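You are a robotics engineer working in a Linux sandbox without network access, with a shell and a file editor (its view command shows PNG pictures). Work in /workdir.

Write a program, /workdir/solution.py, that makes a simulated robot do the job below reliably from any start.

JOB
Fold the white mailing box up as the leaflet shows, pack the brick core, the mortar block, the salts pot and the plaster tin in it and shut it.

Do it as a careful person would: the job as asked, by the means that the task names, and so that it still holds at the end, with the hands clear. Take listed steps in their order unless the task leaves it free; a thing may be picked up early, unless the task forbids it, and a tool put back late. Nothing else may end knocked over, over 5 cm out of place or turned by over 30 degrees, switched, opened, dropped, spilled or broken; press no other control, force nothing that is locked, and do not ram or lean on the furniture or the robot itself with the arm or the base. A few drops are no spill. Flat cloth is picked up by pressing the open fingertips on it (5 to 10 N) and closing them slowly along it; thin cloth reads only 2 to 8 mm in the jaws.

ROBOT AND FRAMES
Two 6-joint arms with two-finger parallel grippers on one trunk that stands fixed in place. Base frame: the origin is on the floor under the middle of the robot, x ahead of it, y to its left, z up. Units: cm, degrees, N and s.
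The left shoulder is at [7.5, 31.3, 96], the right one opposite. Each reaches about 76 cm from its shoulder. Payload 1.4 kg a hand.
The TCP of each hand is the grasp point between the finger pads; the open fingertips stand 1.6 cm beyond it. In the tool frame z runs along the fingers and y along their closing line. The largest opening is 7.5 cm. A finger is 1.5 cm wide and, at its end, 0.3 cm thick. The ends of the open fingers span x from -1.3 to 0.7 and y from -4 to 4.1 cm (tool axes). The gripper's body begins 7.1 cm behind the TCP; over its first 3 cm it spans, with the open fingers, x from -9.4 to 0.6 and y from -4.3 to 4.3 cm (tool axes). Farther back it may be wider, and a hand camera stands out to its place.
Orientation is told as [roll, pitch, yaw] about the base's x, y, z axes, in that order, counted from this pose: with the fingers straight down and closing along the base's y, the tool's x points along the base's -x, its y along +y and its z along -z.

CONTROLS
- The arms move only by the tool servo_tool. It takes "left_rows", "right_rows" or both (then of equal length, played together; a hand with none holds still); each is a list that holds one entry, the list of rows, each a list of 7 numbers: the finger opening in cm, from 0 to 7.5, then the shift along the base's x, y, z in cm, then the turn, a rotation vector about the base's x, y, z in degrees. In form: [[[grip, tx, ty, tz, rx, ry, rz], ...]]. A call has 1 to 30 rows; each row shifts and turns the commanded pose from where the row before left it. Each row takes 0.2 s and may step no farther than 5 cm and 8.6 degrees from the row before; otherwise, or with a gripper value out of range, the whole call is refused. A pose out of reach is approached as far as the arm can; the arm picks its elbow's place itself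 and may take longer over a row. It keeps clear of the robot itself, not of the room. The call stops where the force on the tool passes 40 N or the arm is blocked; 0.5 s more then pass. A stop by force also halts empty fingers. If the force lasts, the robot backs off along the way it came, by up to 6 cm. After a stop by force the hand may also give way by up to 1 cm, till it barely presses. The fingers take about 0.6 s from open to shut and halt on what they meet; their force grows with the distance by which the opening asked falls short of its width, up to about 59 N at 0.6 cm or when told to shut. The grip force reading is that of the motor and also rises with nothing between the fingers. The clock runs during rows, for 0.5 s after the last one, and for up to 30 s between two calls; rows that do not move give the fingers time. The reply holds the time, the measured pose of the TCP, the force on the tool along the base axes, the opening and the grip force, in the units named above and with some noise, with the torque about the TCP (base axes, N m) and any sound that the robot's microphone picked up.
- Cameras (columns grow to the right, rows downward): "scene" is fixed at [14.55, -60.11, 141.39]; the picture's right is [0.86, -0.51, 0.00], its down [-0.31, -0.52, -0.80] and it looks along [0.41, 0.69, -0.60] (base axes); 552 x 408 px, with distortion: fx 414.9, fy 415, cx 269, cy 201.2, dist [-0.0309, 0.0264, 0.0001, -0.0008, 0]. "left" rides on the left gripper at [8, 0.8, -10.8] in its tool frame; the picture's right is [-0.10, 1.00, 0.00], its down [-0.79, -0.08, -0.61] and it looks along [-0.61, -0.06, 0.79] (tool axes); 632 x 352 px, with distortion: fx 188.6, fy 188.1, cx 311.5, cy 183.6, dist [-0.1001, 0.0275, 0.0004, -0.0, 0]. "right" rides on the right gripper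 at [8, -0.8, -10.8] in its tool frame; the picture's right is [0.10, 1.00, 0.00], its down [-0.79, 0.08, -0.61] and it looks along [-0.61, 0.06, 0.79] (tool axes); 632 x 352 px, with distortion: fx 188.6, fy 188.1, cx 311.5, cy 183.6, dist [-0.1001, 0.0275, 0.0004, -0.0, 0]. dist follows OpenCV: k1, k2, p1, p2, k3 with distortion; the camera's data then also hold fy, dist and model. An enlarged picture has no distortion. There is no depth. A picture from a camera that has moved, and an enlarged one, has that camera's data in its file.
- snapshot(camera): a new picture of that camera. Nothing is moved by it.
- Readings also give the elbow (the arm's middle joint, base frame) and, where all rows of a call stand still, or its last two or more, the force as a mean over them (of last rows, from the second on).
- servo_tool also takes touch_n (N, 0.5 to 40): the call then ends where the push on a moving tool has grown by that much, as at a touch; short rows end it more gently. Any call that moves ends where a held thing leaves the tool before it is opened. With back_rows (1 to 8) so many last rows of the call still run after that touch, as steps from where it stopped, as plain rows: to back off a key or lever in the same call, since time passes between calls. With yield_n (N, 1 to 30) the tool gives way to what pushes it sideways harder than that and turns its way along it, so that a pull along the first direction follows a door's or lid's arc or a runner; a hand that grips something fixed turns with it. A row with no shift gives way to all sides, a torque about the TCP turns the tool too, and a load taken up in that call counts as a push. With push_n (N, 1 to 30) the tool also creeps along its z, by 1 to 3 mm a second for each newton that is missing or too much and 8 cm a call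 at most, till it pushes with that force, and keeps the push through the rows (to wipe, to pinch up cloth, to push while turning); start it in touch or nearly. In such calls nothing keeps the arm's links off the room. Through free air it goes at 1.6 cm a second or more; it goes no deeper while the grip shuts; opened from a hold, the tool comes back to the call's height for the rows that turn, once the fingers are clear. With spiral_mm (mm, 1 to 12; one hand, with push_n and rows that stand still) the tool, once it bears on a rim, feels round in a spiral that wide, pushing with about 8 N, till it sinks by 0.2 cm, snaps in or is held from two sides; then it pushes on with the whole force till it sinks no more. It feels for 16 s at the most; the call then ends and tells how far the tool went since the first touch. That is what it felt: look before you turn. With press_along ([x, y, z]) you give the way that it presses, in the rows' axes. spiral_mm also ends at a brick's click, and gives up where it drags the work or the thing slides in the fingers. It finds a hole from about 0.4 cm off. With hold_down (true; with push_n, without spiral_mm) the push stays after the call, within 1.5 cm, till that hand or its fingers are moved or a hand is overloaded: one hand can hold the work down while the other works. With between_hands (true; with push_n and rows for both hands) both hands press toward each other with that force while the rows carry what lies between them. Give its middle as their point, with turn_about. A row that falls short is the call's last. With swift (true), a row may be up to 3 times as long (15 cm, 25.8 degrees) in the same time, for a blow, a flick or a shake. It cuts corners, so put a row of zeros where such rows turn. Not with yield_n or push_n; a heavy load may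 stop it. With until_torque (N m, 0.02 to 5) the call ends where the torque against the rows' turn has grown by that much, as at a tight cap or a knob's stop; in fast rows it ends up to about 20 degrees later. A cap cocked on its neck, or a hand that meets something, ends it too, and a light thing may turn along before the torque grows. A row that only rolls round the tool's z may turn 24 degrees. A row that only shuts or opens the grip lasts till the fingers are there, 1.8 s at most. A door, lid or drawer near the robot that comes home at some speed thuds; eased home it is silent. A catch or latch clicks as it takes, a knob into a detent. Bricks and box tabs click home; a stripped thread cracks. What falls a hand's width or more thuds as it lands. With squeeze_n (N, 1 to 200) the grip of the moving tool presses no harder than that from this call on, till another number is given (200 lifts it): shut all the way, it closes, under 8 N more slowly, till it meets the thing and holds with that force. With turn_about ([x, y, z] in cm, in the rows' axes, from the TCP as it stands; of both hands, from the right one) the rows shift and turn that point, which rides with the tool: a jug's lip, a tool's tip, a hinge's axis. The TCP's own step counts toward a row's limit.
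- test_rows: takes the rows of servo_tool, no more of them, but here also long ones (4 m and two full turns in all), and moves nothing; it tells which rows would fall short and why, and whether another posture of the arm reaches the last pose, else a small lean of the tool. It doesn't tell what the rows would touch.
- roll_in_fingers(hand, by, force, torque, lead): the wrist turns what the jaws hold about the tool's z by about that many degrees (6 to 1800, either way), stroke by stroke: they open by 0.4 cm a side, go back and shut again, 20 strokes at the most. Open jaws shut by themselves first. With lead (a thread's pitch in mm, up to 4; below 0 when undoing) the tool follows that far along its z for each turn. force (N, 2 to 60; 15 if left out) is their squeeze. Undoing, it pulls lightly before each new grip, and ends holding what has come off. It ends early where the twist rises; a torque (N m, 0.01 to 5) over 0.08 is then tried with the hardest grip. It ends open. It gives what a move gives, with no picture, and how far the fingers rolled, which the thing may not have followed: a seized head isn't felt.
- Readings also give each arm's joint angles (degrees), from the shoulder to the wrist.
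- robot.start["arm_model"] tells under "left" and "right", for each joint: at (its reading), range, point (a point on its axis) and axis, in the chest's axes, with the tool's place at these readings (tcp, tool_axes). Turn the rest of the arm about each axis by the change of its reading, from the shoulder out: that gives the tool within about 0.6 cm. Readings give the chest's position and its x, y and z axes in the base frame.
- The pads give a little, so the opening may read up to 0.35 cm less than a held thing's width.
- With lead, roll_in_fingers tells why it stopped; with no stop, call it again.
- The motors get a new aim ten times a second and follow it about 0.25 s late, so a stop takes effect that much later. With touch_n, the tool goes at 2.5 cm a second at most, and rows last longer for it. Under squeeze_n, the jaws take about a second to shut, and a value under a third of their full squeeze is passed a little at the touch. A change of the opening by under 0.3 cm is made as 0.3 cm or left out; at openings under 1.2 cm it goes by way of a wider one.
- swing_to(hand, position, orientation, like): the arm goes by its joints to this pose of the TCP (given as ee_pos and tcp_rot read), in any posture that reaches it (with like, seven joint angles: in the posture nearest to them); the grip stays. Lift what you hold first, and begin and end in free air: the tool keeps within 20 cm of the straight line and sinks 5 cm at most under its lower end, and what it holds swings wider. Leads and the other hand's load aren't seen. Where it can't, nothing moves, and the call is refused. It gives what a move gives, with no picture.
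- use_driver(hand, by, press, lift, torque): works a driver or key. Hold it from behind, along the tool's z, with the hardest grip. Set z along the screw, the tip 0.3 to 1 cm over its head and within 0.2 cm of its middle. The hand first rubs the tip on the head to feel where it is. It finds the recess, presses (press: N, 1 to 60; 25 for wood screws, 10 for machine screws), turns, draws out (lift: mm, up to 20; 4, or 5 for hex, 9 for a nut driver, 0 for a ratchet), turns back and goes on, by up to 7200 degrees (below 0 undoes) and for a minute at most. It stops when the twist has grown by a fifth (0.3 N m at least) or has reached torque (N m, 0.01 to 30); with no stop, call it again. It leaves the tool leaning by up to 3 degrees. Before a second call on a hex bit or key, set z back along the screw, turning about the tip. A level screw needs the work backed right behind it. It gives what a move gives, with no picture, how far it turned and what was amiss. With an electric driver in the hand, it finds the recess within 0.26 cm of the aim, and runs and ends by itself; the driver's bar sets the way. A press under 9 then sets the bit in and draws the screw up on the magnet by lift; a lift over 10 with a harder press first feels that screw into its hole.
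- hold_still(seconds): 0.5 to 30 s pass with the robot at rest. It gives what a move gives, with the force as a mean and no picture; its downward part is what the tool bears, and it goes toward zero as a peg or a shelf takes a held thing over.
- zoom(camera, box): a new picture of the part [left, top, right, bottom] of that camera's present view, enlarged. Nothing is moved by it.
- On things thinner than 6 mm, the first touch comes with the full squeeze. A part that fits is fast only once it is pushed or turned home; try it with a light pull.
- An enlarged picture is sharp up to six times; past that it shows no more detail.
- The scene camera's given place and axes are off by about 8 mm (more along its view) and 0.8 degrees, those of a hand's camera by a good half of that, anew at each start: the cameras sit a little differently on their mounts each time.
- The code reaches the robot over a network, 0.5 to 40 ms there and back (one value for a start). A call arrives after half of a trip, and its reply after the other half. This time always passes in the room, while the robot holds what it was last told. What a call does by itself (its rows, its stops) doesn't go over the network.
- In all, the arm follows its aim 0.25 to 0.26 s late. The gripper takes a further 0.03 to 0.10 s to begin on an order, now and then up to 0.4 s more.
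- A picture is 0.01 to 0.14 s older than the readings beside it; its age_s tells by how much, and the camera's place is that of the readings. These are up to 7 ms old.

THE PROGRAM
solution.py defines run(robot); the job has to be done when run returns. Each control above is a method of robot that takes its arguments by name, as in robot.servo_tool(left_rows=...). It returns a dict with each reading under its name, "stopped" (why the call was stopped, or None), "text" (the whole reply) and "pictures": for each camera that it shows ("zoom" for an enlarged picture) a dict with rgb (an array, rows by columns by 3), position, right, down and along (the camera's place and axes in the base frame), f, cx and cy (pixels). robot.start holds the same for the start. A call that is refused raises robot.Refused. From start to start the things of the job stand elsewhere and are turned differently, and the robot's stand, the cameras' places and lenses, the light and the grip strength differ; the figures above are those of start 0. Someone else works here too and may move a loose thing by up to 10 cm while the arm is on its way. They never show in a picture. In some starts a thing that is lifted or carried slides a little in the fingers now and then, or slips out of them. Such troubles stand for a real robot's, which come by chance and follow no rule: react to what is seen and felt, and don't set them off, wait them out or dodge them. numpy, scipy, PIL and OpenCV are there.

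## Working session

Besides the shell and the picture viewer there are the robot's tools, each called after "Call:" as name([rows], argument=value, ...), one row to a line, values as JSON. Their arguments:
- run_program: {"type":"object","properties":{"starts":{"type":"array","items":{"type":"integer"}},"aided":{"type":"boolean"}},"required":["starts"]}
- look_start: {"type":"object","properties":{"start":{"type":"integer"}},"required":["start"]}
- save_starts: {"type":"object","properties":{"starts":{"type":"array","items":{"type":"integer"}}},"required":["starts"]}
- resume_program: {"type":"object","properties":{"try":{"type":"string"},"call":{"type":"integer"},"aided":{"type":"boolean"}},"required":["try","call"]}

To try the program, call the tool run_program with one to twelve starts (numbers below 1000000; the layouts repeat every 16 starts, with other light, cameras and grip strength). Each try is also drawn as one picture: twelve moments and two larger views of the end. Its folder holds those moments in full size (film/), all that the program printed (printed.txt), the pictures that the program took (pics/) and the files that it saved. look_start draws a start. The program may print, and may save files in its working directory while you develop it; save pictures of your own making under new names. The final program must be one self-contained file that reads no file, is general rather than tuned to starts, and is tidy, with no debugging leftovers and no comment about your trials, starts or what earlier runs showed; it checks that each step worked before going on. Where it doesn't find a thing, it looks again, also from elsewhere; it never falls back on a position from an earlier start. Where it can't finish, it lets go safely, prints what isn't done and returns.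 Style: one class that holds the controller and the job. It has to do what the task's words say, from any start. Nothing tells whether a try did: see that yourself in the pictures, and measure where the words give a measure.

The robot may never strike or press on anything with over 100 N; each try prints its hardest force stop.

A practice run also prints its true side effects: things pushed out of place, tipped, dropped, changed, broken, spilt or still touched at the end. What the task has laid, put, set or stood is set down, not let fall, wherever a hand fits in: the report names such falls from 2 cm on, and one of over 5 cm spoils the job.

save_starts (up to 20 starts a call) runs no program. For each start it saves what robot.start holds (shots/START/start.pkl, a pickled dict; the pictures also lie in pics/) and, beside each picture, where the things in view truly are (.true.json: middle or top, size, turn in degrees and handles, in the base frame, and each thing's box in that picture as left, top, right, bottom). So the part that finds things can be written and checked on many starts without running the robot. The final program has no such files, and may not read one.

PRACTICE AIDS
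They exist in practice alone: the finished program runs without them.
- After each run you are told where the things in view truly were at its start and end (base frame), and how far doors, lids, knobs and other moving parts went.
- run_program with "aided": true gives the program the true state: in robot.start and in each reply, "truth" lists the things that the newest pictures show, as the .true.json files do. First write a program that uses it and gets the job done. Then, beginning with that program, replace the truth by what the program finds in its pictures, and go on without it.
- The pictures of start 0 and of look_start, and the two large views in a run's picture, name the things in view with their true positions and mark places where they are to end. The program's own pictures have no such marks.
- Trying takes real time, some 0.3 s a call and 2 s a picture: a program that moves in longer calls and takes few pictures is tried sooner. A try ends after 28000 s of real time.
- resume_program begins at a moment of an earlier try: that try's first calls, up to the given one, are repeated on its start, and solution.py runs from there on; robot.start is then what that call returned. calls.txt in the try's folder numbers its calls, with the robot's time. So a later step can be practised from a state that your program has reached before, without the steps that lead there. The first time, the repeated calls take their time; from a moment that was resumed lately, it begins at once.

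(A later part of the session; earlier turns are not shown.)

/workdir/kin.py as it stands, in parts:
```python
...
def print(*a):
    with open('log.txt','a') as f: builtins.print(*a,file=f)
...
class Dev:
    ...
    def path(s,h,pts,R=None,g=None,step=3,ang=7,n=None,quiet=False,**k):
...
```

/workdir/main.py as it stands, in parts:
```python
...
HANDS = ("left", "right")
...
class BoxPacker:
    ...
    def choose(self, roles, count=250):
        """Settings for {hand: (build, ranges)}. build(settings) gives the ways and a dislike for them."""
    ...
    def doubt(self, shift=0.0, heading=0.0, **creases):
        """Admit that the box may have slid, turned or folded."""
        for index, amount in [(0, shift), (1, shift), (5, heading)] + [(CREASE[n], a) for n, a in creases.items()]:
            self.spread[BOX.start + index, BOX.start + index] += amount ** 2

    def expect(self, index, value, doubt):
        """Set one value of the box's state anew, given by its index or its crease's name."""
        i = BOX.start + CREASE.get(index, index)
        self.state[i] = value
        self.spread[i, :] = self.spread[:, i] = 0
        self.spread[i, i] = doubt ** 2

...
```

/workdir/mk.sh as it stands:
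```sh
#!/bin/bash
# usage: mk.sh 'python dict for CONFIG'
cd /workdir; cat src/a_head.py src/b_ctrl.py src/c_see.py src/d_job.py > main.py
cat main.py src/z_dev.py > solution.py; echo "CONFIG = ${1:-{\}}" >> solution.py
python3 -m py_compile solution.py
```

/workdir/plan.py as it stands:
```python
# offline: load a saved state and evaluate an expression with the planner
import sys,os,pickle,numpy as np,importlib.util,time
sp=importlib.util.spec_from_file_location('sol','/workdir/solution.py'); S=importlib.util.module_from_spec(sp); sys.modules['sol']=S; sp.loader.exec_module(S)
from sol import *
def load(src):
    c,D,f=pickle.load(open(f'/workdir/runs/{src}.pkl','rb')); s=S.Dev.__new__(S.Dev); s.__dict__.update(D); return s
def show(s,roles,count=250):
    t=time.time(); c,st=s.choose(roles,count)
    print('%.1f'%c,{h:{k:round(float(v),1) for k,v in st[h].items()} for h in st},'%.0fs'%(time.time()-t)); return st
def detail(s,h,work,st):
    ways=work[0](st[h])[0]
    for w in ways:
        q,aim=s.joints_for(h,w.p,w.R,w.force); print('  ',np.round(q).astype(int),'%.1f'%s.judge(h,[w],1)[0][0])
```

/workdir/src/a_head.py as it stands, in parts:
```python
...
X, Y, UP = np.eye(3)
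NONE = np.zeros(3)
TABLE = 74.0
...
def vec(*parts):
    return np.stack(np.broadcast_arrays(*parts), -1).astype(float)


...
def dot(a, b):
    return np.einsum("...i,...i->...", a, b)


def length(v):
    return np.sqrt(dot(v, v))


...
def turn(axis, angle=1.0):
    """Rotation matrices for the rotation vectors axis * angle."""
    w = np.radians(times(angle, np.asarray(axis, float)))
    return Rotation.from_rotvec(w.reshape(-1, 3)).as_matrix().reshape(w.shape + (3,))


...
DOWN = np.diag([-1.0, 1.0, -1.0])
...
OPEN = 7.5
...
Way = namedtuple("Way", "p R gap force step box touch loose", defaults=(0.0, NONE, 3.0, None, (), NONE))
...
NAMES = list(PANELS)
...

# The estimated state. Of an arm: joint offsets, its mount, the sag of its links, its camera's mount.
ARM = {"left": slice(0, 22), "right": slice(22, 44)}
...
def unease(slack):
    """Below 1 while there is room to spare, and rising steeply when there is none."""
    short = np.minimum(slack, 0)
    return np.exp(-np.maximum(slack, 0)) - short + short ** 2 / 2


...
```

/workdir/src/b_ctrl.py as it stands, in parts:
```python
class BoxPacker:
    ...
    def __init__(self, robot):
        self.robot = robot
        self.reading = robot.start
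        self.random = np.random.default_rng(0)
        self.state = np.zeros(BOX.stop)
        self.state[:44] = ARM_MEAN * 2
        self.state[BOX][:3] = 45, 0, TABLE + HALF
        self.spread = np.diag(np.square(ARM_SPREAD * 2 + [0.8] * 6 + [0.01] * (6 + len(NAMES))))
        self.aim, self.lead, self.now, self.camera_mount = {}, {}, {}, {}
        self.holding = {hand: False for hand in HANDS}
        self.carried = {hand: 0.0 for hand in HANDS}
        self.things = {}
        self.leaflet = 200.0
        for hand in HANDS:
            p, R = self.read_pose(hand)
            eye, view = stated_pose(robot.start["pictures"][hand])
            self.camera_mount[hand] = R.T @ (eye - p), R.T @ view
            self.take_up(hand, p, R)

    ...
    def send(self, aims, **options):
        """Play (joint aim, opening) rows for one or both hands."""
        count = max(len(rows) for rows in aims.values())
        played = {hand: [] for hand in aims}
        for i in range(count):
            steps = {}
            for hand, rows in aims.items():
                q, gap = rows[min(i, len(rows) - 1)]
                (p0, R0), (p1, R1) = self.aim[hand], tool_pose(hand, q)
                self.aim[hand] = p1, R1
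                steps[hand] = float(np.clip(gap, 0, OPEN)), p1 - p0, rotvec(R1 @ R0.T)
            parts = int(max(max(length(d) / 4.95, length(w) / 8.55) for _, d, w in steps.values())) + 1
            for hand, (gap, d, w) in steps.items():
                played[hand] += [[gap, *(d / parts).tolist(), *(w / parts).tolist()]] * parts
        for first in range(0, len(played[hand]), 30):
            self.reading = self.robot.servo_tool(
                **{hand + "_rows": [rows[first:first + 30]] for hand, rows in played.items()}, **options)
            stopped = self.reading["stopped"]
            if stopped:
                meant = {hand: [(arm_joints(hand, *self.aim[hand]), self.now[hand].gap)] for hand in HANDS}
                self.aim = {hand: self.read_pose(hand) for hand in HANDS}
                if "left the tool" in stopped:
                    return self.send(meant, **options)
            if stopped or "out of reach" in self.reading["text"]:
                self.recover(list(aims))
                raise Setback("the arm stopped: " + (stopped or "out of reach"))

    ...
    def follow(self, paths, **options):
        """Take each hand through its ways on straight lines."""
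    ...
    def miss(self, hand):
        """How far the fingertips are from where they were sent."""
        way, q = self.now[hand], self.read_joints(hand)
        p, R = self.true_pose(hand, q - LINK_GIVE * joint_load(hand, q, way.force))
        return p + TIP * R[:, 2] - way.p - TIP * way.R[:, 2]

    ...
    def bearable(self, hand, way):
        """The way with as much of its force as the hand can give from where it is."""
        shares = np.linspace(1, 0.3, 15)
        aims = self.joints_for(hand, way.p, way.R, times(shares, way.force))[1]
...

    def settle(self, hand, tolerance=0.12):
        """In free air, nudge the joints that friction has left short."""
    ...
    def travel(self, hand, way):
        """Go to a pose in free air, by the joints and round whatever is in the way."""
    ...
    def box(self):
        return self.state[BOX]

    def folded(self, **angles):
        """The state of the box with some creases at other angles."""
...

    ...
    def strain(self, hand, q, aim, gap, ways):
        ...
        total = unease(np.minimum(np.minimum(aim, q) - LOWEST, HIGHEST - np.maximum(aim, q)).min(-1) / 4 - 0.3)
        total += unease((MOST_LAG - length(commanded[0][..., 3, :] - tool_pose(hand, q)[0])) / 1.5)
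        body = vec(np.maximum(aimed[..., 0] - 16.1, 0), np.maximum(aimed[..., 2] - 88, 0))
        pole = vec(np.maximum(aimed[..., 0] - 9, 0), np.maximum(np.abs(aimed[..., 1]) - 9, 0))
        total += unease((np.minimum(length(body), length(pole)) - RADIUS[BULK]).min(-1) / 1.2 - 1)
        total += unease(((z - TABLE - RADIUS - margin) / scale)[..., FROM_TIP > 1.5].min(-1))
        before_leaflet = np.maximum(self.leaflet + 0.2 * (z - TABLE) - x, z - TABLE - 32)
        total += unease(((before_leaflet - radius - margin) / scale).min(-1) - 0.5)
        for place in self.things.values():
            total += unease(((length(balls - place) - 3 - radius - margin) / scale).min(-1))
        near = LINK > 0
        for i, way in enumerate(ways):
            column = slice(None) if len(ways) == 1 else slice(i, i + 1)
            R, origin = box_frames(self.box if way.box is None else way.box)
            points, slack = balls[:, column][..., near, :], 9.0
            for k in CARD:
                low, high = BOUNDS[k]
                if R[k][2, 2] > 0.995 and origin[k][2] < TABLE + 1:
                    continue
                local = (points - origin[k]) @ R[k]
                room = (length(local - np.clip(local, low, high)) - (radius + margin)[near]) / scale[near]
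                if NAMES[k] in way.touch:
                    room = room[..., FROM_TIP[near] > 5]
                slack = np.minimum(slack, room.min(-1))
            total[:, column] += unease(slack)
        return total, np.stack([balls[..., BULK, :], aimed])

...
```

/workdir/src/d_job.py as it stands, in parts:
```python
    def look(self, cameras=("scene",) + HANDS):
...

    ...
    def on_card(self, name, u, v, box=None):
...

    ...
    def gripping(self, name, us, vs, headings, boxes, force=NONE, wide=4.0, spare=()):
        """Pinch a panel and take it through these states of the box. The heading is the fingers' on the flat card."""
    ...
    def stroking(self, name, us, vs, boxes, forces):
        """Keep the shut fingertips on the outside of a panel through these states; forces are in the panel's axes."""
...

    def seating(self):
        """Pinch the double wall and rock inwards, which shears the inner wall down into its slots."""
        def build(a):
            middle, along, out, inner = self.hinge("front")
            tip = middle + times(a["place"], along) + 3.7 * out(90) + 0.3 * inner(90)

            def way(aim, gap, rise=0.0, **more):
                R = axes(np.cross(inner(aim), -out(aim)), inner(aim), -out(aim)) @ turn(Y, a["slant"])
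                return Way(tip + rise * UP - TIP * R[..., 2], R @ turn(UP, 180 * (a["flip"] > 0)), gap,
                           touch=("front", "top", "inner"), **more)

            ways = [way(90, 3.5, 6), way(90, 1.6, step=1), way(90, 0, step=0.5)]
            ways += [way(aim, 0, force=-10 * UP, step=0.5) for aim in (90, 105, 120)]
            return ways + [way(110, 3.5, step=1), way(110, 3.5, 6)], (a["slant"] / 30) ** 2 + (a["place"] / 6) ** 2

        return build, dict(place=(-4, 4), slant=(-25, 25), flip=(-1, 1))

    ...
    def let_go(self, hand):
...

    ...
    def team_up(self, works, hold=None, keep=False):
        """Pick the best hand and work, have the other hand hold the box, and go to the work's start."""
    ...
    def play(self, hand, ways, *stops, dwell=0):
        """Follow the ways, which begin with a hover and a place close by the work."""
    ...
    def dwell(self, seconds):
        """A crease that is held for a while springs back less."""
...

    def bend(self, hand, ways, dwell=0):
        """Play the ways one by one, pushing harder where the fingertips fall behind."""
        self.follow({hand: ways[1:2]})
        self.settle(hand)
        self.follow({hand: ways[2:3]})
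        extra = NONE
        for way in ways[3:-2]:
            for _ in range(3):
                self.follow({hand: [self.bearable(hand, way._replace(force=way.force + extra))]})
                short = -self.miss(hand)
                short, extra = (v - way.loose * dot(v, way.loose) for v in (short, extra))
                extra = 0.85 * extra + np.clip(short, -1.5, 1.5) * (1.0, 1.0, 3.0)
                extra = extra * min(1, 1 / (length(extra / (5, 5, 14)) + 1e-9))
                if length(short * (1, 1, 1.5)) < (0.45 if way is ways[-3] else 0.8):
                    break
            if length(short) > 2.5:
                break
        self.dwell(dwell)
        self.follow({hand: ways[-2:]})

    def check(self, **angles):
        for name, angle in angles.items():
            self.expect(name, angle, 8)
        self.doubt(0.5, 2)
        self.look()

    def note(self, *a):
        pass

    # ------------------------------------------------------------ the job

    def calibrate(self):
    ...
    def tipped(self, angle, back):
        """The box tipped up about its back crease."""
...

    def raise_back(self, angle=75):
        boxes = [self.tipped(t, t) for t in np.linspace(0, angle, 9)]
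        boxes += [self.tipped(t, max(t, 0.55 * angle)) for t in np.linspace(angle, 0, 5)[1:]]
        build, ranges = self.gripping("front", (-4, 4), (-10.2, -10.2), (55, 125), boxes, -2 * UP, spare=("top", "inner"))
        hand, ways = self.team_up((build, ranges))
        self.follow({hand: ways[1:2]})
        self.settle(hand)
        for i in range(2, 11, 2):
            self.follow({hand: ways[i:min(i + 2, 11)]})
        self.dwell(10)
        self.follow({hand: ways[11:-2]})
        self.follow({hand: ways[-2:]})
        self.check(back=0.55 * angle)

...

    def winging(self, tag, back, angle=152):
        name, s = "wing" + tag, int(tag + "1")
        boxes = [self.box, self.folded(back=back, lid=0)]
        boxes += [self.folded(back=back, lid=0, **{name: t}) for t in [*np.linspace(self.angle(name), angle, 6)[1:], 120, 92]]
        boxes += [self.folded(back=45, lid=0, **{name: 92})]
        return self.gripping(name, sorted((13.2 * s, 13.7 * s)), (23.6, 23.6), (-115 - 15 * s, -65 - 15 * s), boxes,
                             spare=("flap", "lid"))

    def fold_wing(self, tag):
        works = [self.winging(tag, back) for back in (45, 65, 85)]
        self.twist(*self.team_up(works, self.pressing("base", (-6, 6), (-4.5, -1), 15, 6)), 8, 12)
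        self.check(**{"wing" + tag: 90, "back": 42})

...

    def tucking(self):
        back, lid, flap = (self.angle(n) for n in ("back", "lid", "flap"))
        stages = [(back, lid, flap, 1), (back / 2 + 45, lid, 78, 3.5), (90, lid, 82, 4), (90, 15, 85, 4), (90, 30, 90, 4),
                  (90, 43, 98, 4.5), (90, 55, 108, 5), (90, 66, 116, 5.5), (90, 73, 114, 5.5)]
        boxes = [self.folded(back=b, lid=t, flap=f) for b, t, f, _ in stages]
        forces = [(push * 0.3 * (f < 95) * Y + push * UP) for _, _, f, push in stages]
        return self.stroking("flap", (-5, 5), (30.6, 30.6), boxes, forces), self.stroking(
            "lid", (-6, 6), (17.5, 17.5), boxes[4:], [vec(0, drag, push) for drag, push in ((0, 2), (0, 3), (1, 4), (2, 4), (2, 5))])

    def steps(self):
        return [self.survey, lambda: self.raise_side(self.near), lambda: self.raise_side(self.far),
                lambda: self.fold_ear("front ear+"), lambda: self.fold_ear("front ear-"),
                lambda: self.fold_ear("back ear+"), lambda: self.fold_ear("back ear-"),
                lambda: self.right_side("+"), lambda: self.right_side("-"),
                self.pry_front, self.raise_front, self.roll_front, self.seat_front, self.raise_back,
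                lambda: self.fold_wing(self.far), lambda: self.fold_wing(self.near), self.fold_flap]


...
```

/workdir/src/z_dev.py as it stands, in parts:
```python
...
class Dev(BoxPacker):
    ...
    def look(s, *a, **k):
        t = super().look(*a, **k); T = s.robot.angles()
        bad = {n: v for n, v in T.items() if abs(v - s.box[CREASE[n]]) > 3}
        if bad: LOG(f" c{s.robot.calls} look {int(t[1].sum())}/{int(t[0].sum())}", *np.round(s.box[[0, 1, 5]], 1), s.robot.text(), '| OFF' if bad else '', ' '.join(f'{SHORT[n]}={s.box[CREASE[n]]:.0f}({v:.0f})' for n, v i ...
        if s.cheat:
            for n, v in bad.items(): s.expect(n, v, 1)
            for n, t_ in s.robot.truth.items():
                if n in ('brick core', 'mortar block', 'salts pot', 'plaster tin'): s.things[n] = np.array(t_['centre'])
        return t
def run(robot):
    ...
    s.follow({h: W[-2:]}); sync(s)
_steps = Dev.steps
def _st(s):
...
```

```bash
cd /workdir
python3 - <<'E'
a=open('src/a_head.py').read()
a=a.replace('''# The estimated state. Of an arm''','''# The samples' widths and heights, and places for them on the box's floor.
SIZES = {"brick core": (4.4, 2.9), "mortar block": (4.0, 2.8), "salts pot": (4.4, 3.0), "plaster tin": (5.2, 2.6)}
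SPOTS = np.array([(-5.8, 3.0), (-2.2, -1.8), (2.2, 3.0), (5.8, -1.8)])

# The estimated state. Of an arm''')
open('src/a_head.py','w').write(a)
b=open('src/b_ctrl.py').read()
b=b.replace('''        self.things = {}
''','''        self.things, self.facing = {}, {}
''')
b=b.replace('''                if "left the tool" in stopped:''','''                if "left the tool" in stopped and not any(self.carried.values()):''')
b=b.replace('''                if NAMES[k] in way.touch:''','''                if NAMES[k] in way.touch:''')
b=b.replace('''        for place in self.things.values():
            total += unease(((length(balls - place) - 3 - radius - margin) / scale).min(-1))
''','''        for name, place in self.things.items():
            beside = np.maximum(length((balls - place)[..., :2]) - 2.6, 0)
            room = (np.hypot(beside, np.maximum(z - place[2] - 1.5, 0)) - radius - margin) / scale
            total += unease(room.min(-1)) * [name not in way.touch for way in ways]
''')
open('src/b_ctrl.py','w').write(b)
d=open('src/d_job.py').read()
d=d.replace('''    def seating(self):''','''    def carrying(self, name, spot):
        """Take a sample from the table and set it down on this spot of the box's floor."""
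        wide = min(SIZES[name][0] + 1.4, OPEN)

        def build(a):
            heading = a["heading"]
            if name in self.facing:
                heading = self.facing[name] + 90 * np.round((heading - self.facing[name]) / 90)
            R = turn(UP, heading) @ DOWN @ turn(Y, a["lean"])
            turned = turn(UP, a["turn"]) @ R
            take = np.append(self.things[name][:2], TABLE + 2.0) + 0 * R[..., 2]
            put = self.on_card("base", spot[0] + a["u"], spot[1] + a["v"]) + 2.0 * UP
            ways = [Way(take + 4 * UP - 3 * R[..., 2], R, OPEN), Way(take, R, OPEN, step=1.5, touch=(name,)),
                    Way(take, R, 0, touch=(name,)), Way(take + 3 * UP, R, 0, step=1.5, touch=(name,)),
                    Way(put + 8 * UP, turned, 0), Way(put + 1 * UP, turned, wide, step=1.5),
                    Way(put, turned, wide, -3 * UP, step=0.5), Way(put + 8 * UP, turned, wide, step=2)]
            room = [length((put - place)[..., :2]) - 5.2 for other, place in self.things.items() if other != name]
            return ways, ((a["lean"] / 50) ** 2 + (a["turn"] / 300) ** 2 + (a["u"] ** 2 + a["v"] ** 2) / 4
                          + sum(unease(3 * gap) for gap in room))

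        return build, dict(heading=(-180, 180), lean=(-50, 35), turn=(-150, 150), u=(-0.6, 0.6), v=(-0.4, 0.8))

    def seating(self):''')
i=d.index('    def bend'); j=d.index('    def check')
d=d[:i]+'''    def bend(self, hand, ways, dwell=0):
        self.touch_on(hand, ways)
        self.push_on({hand: ways[3:-2]})
        self.dwell(dwell)
        self.follow({hand: ways[-2:]})

    def touch_on(self, hand, ways):
        self.follow({hand: ways[1:2]})
        self.settle(hand)
        self.follow({hand: ways[2:3]})

    def push_on(self, paths):
        """Play the ways one by one, pushing harder where the fingertips fall behind."""
        extra = {hand: NONE for hand in paths}
        stages = [dict(zip(paths, ways)) for ways in zip(*paths.values())]
        for stage in stages:
            for _ in range(3):
                self.follow({hand: [self.bearable(hand, way._replace(force=way.force + extra[hand]))]
                             for hand, way in stage.items()})
                worst = 0
                for hand, way in stage.items():
                    short, more = (v - way.loose * dot(v, way.loose) for v in (-self.miss(hand), extra[hand]))
                    more = 0.85 * more + np.clip(short, -1.5, 1.5) * (1.0, 1.0, 3.0)
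                    extra[hand] = more * min(1, 1 / (length(more / (5, 5, 14)) + 1e-9))
                    worst = max(worst, length(short * (1, 1, 1.5)))
                if worst < (0.45 if stage is stages[-1] else 0.8):
                    break
            if worst > 3:
                break

'''+d[j:]
i=d.index('    def tucking'); j=d.index('    def steps')
d=d[:i]+'''    def move_box(self, x, y, heading):
        goal = self.box.copy()
        goal[[0, 1, 5]] = x, y, heading
        boxes = [self.box + t * (goal - self.box) for t in np.linspace(0, 1, 4)]
        hand, ways = self.team_up(self.gripping("front", (-4, 4), (-10.2, -10.2), (55, 125), boxes, spare=("top", "inner")))
        self.play(hand, ways, 3)
        self.box[:] = goal
        self.doubt(1, 3)
        self.look()

    def pack(self, name):
        taken = [place[:2] for place in self.things.values()]
        free = [spot for spot in SPOTS if min(length(self.on_card("base", *spot)[:2] - taken)) > 3]
        hand, ways = self.team_up([self.carrying(name, spot) for spot in free])
        self.follow({hand: ways[1:2]})
        self.settle(hand, 0.25)
        self.follow({hand: ways[2:3]}, squeeze_n=15)
        self.carried[hand] = 2.8
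        place = self.things.pop(name)
        self.follow({hand: ways[3:4]})
        self.travel(hand, ways[4])
        self.follow({hand: [way._replace(gap=0) for way in ways[5:7]]})
        self.carried[hand] = 0.0
        self.follow({hand: [ways[6]._replace(force=NONE, step=1)]}, squeeze_n=200)
        self.follow({hand: ways[7:]})
        self.things[name] = ways[6].p - 0.5 * UP
        self.look()

    def shut(self):
        back, lid, flap = (self.angle(n) for n in ("back", "lid", "flap"))
        stages = [(back, lid, flap, 1), (back / 2 + 45, lid, 78, 3.5), (90, lid, 82, 4), (90, 15, 85, 4), (90, 30, 90, 4),
                  (90, 43, 98, 4.5), (90, 55, 108, 5), (90, 64, 116, 5.5), (90, 71, 116, 5.5), (90, 77, 112, 5.5)]
        boxes = [self.folded(back=b, lid=t, flap=f) for b, t, f, _ in stages]
        forces = [push * vec(0, -0.3 * (f < 95), 1) for _, _, f, push in stages]
        tucker, tuck = self.team_up(self.stroking("flap", (-5, 5), (30.6, 30.6), boxes, forces))
        self.touch_on(tucker, tuck)
        self.push_on({tucker: tuck[3:8]})
        self.holding[tucker] = tuck[-2:]
        for name, angle in zip(("back", "lid", "flap"), stages[4]):
            self.expect(name, angle, 4)
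        self.doubt(0.5, 2)
        self.look()
        boxes = [self.folded(back=b, lid=t, flap=f) for b, t, f, _ in stages[4:] + [(90, 84, 90, 0), (90, 92, 88, 0)]]
        forces = [vec(0, *force) for force in ((0, 2), (0, 3), (1, 4), (2, 4), (2, 5), (2, 6), (2, 10), (2, 15))]
        presser, press = self.team_up(self.stroking("lid", (-6, 6), (17.5, 17.5), boxes, forces), keep=True)
        self.touch_on(presser, press)
        self.push_on({tucker: tuck[7:-2], presser: press[3:-4]})
        self.let_go(tucker)
        self.push_on({presser: press[-4:-2]})
        self.dwell(12)
        self.follow({presser: press[-2:]})
        self.check(lid=88, back=89, flap=86)

'''+d[j:]
d=d.replace("self.seat_front, self.raise_back,\n                lambda: self.fold_wing(self.far), lambda: self.fold_wing(self.near), self.fold_flap]",
 "self.seat_front, self.raise_back,\n                lambda: self.move_box(44, -8, 20), lambda: self.fold_wing(self.far), lambda: self.fold_wing(self.near), self.fold_flap,\n                *[lambda n=n: self.pack(n) for n in SIZES], self.shut]")
open('src/d_job.py','w').write(d)
z=open('src/z_dev.py').read()
z=z.replace("s.things[n] = np.array(t_['centre'])","s.things[n] = np.array(t_['centre'])\n                if n == 'mortar block': s.__dict__.setdefault('facing', {})[n] = t_['yaw']")
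z=z.replace("if n in ('brick core', 'mortar block', 'salts pot', 'plaster tin'):","if n in SIZES and (s.robot.age.get(n) == s.robot.moves or n not in s.things):")
i=z.index('def seating'); j=z.index('_steps = Dev.steps')
z=z[:i]+z[j:]
open('src/z_dev.py','w').write(z)
E
./mk.sh "{'resume':'046_start12/state14','until':22,'cheat':True}"
```

```text
(no output)
```

Call:
resume_program(try="046_start12", call=447, aided=true)

```text
start 12: the program ran to its end; ended at 757 s after 47 calls; force stops 0; side effects: lab box is still touched; picture: runs/048_start12/film.png
truly, at the start (base frame, cm): white mailing box middle [44.7, -0.7, 74.1], turned 23.0 degrees; brick core middle [41.2, 47.7, 75.4], turned -167.0 degrees; white mailing box inside top [44.7, -0.5, 74.3], turned 23.0 degrees; mortar block middle [61.8, 45.7, 75.4], turned 29.0 degrees; salts pot middle [58.8, -26.2, 75.5], turned 160.0 degrees; plaster tin middle [33.2, -27.1, 75.3], turned -158.0 degrees; white mailing box left side middle [32.8, -5.7, 74.1], turned to 0.0 degrees (shut 90.0, open 0.0); white mailing box left front ear middle [36.8, -15.1, 74.1], turned to -0.0 degrees (shut 90.0, open 0.0); white mailing box left back ear middle [28.9, 3.8, 74.1], turned to 0.0 degrees (shut 90.0, open 0.0); white mailing box front wall middle [48.8, -10.3, 74.1], turned to -0.0 degrees (shut 90.0, open 0.0); white mailing box wall top middle [50.0, -13.1, 74.1], turned to -0.0 degrees (shut 90.0, open 0.0); white mailing box left lid wing middle [25.9, 13.8, 74.1], turned to 0.0 degrees (shut 90.0, open 0.0); white mailing box lid middle [36.9, 18.1, 74.1], turned to 0.0 degrees (shut 90.0, open 0.0); white mailing box inner wall middle [51.1, -15.9, 74.1], turned to -0.0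 degrees (shut 90.0, open 0.0); white mailing box lid flap middle [33.2, 26.8, 74.1], turned to 0.0 degrees (shut 90.0, open 0.0); white mailing box back wall middle [40.7, 9.0, 74.1], turned to -0.0 degrees (shut 90.0, open 0.0)
truly, at the end (base frame, cm): white mailing box middle [44.1, -8.4, 74.1], turned 19.0 degrees; brick core middle [41.2, 47.7, 75.4], turned -167.0 degrees; white mailing box inside top [44.0, -8.3, 74.3], turned 19.0 degrees; mortar block middle [61.8, 45.7, 75.4], turned 29.0 degrees; salts pot middle [58.8, -26.2, 75.5], turned 160.0 degrees; plaster tin middle [33.2, -27.1, 75.3], turned -158.0 degrees; white mailing box inner wall middle [46.4, -15.0, 76.9], turned to 89.5 degrees (shut 90.0, open 0.0); white mailing box front wall middle [46.6, -15.7, 76.9], turned to 89.5 degrees (shut 90.0, open 0.0); white mailing box wall top middle [46.5, -15.4, 79.7], turned to 89.7 degrees (shut 90.0, open 0.0); white mailing box lid flap middle [35.3, 17.0, 85.0], turned to -1.4 degrees (shut 90.0, open 0.0); white mailing box left side middle [34.6, -11.7, 76.9], turned to 91.4 degrees (shut 90.0, open 0.0); white mailing box right side middle [53.7, -5.1, 76.9], turned to 89.5 degrees (shut 90.0, open 0.0); white mailing box left back ear middle [34.9, -3.7, 76.8], turned to 88.1 degrees (shut 90.0, open 0.0); white mailing box right back ear middle [48.5, 0.8, 76.9], turned to 90.6 degrees (shut 90.0, open 0.0); white mailing box back wall middle [40.8, 1.1, 75.5], turned to 30.1 degrees (shut 90.0, open 0.0); white mailing box left lid wing middle [26.7, 5.6, 80.6], turned to 0.4 degrees (shut 90.0, open 0.0)
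truly, parts that move: white mailing box left side turns from 90 (shut) to 0 (open) degrees: 0 at the start, 0 to 91.4 on the way, 91.4 at the end; white mailing box left front ear turns from 90 (shut) to 0 (open) degrees: -0 at the start, -0 to -0 on the way, -0 at the end; white mailing box left back ear turns from 90 (shut) to 0 (open) degrees: 0 at the start, 0 to 88.1 on the way, 88.1 at the end; white mailing box front wall turns from 90 (shut) to 0 (open) degrees: -0 at the start, -0 to 89.6 on the way, 89.5 at the end; white mailing box wall top turns from 90 (shut) to 0 (open) degrees: -0 at the start, -0 to 90.9 on the way, 89.7 at the end; white mailing box left lid wing turns from 90 (shut) to 0 (open) degrees: 0 at the start, 0 to 0.4 on the way, 0.4 at the end; white mailing box lid turns from 90 (shut) to 0 (open) degrees: 0 at the start, -1.5 to 5.6 on the way, -0.4 at the end; white mailing box inner wall turns from 90 (shut) to 0 (open) degrees: -0 at the start, -0 to 89.6 on the way, 89.5 at the end
```

```bash
cd /workdir; cat runs/048_start12/log.txt | cut -c1-180 | tail -100
```

```text
== 14 <lambda> call 447
  plan right 0.1
 c453 r z2.5 -0.1 0.1 -0.2 F 0.1 -0.2 0.4 g 3.86 | back=31 front=90 inner=89 be-=88 fe-=90 s-=91 be+=91 fe+=90 s+=90 top=91 at=44.8,-0.3,21/0
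 c457 r z2.6 0.0 0.0 -0.0 F -0.1 -0.2 0.4 | at=45.0,-1.0,21/0
 c458 r z2.6 0.1 0.1 -0.0 F -0.1 -0.1 -0.1 | at=44.0,-8.5,20/0
== 15 <lambda> call 462
  plan left 3.5 {left:{u:13.7 v:23.6 heading:-89.5 flip:-0.7} right:{u:-1.9 v:-2.6 heading:118.5 lean:-1.2 tip:0.0}}
 c465 r z0.1 -0.5 0.0 0.2 F -0.6 -0.4 -14.4 g 6.05 | 
 c470 l z7.3 -0.0 -0.0 -0.6 F -2.4 2.9 0.2 g 3.81 | 
 c475 l z7.9 0.6 -0.1 -0.0 F -2.0 1.7 -0.5 | lid=-2
 c476 l z11.1 0.5 0.0 -0.3 F -1.9 1.4 0.0 | back=43 lid=2
 c477 l z12.6 0.5 0.0 -0.2 F -1.4 0.8 -1.3 | w+=28
 c478 l z13.8 0.3 -0.1 -0.0 F -0.8 0.7 -2.2 | back=41 lid=4 w+=59
 c479 l z14.2 0.1 -0.2 0.0 F 0.2 -0.1 -2.9 | w+=89
 c480 l z13.7 -0.2 -0.1 -0.0 F 1.5 -1.5 -4.0 | w+=119
 c481 l z12.6 -0.1 0.0 -0.1 F 3.4 -5.1 -6.7 | back=39 lid=6 flap=-14 w+=148 at=44.1,-8.4,19/0
 c482 held -0.1 0.0 -0.2 
 c483 l z14.0 0.2 -0.1 -0.2 F -0.2 0.2 -2.4 | flap=-2 w+=92
 c484 l | back=31 lid=0 w+=89
 c487 look 289/866 44.2 -8.2 19.8  | OFF back=41(31) w+=82(89)
== 16 <lambda> call 487
  plan left 11.3 {left:{u:-13.3 v:23.6 heading:-96.7 flip:1.0} right:{u:0.8 v:-1.3 heading:89.1 lean:-7.2 tip:0.0}}
 c491 r z0.1 -0.5 -0.0 0.2 F -0.6 -0.3 -15.3 g 6.05 | 
   ## left hand out of reach, approached as far as the arm can: row 12 (row 12: joint 6 at its end (1 is at the shoulder); short by 0.9 cm and 2.0 degrees)
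   ## left hand out of reach, approached as far as the arm can: row 1 (row 1: joint 6 at its end (1 is at the shoulder); short by 1.6 cm and 0.0 degrees)
^^^^^^^^^^^^^^^^^^^
  File "solution.py", line 1388, in send
    try: return super().send(aims, **k)
                ~~~~~~~~~~~~^^^^^^^^^^^
  File "solution.py", line 419, in send
    raise Setback("the arm stopped: " + (stopped or "out of reach"))
<run_path>.Setback: the arm stopped: out of reach

== end call 494 back=30 front=90 inner=90 be-=88 fe-=90 s-=91 flap=-1 be+=91 fe+=90 w+=89 s+=90 top=90 at=44.1,-8.4,19/0
```

```bash
cd /workdir
python3 - <<'E'
d=open('src/d_job.py').read()
i=d.index('    def winging'); j=d.index('    def fold_wing')
d=d[:i]+'''    def winging(self, tag, back, angle=152):
        name, s = "wing" + tag, int(tag + "1")
        first = max(self.angle(name), 25)
        boxes = [self.folded(**{name: first})]
        boxes += [self.folded(back=back, lid=0, **{name: t}) for t in [*np.linspace(first, angle, 6), 120, 92]]
        boxes += [self.folded(back=42, lid=0, **{name: 92})]
        return self.gripping(name, sorted((13.2 * s, 13.7 * s)), (23.6, 23.6), (-115 - 15 * s, -65 - 15 * s), boxes,
                             wide=6.5, spare=("flap", "lid"))

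'''+d[j:]
d=d.replace("self.seat_front, self.raise_back,\n                lambda: self.move_box(44, -8, 20),","self.seat_front,\n                lambda: self.move_box(44, -8, 20), self.raise_back,")
d=d.replace("def raise_back(self, angle=75)","def raise_back(self, angle=90)").replace("self.check(back=0.55 * angle)","self.check(back=0.45 * angle)")
open('src/d_job.py','w').write(d)
E
./mk.sh "{'resume':'045_start12/state13','until':23,'cheat':True}"; cat > /tmp/p.py <<'E'
import sys; sys.path.insert(0,'/workdir')
from plan import *
s=load('046_start12/state14'); s.things={}; s.leaflet=200
s.holding={h:False for h in HANDS}
def best(ws,hs=HANDS,n=100): return min((s.choose({h:w},n)[0],h[0]+str(i)) for h in hs for i,w in enumerate(ws))
for yaw in (10,20,30):
  for x in (44,):
    for y in (-12,-8,-4):
        s.box[[0,1,5]]=x,y,yaw
        for n in ('wing+','wing-','flap','back'): s.expect(n,0,1)
        boxes = [s.tipped(t, t) for t in np.linspace(0, 90, 9)]
        c=best([s.gripping("front", (-4, 4), (-10.2, -10.2), (55, 125), boxes, -2 * UP, spare=("top", "inner"))])
        s.expect('back',35,1); a=best([s.winging('+',b) for b in (45,65,85)],['left']); s.expect('wing+',90,1); b=best([s.winging('-',b) for b in (45,65,85)],['left'])
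        print(yaw,x,y,' '.join('%5.1f%s'%k for k in (c,a,b)),flush=True)
E
python3 /tmp/p.py
```

```text
10 44 -12  23.0l0   3.4l0   3.3l1
10 44 -8  16.2l0   4.0l0   3.3l1
10 44 -4   9.9l0   4.3l1   5.3l1
20 44 -12  33.4l0   3.3l1   4.5l2
20 44 -8  29.9l0   3.3l1   5.0l1
20 44 -4  20.4l0   3.3l1   6.1l1
30 44 -12  49.9l0   3.3l0   6.1l0
30 44 -8  34.4l0   3.3l0   6.0l1
30 44 -4  31.7l0   3.3l1   6.2l1
```

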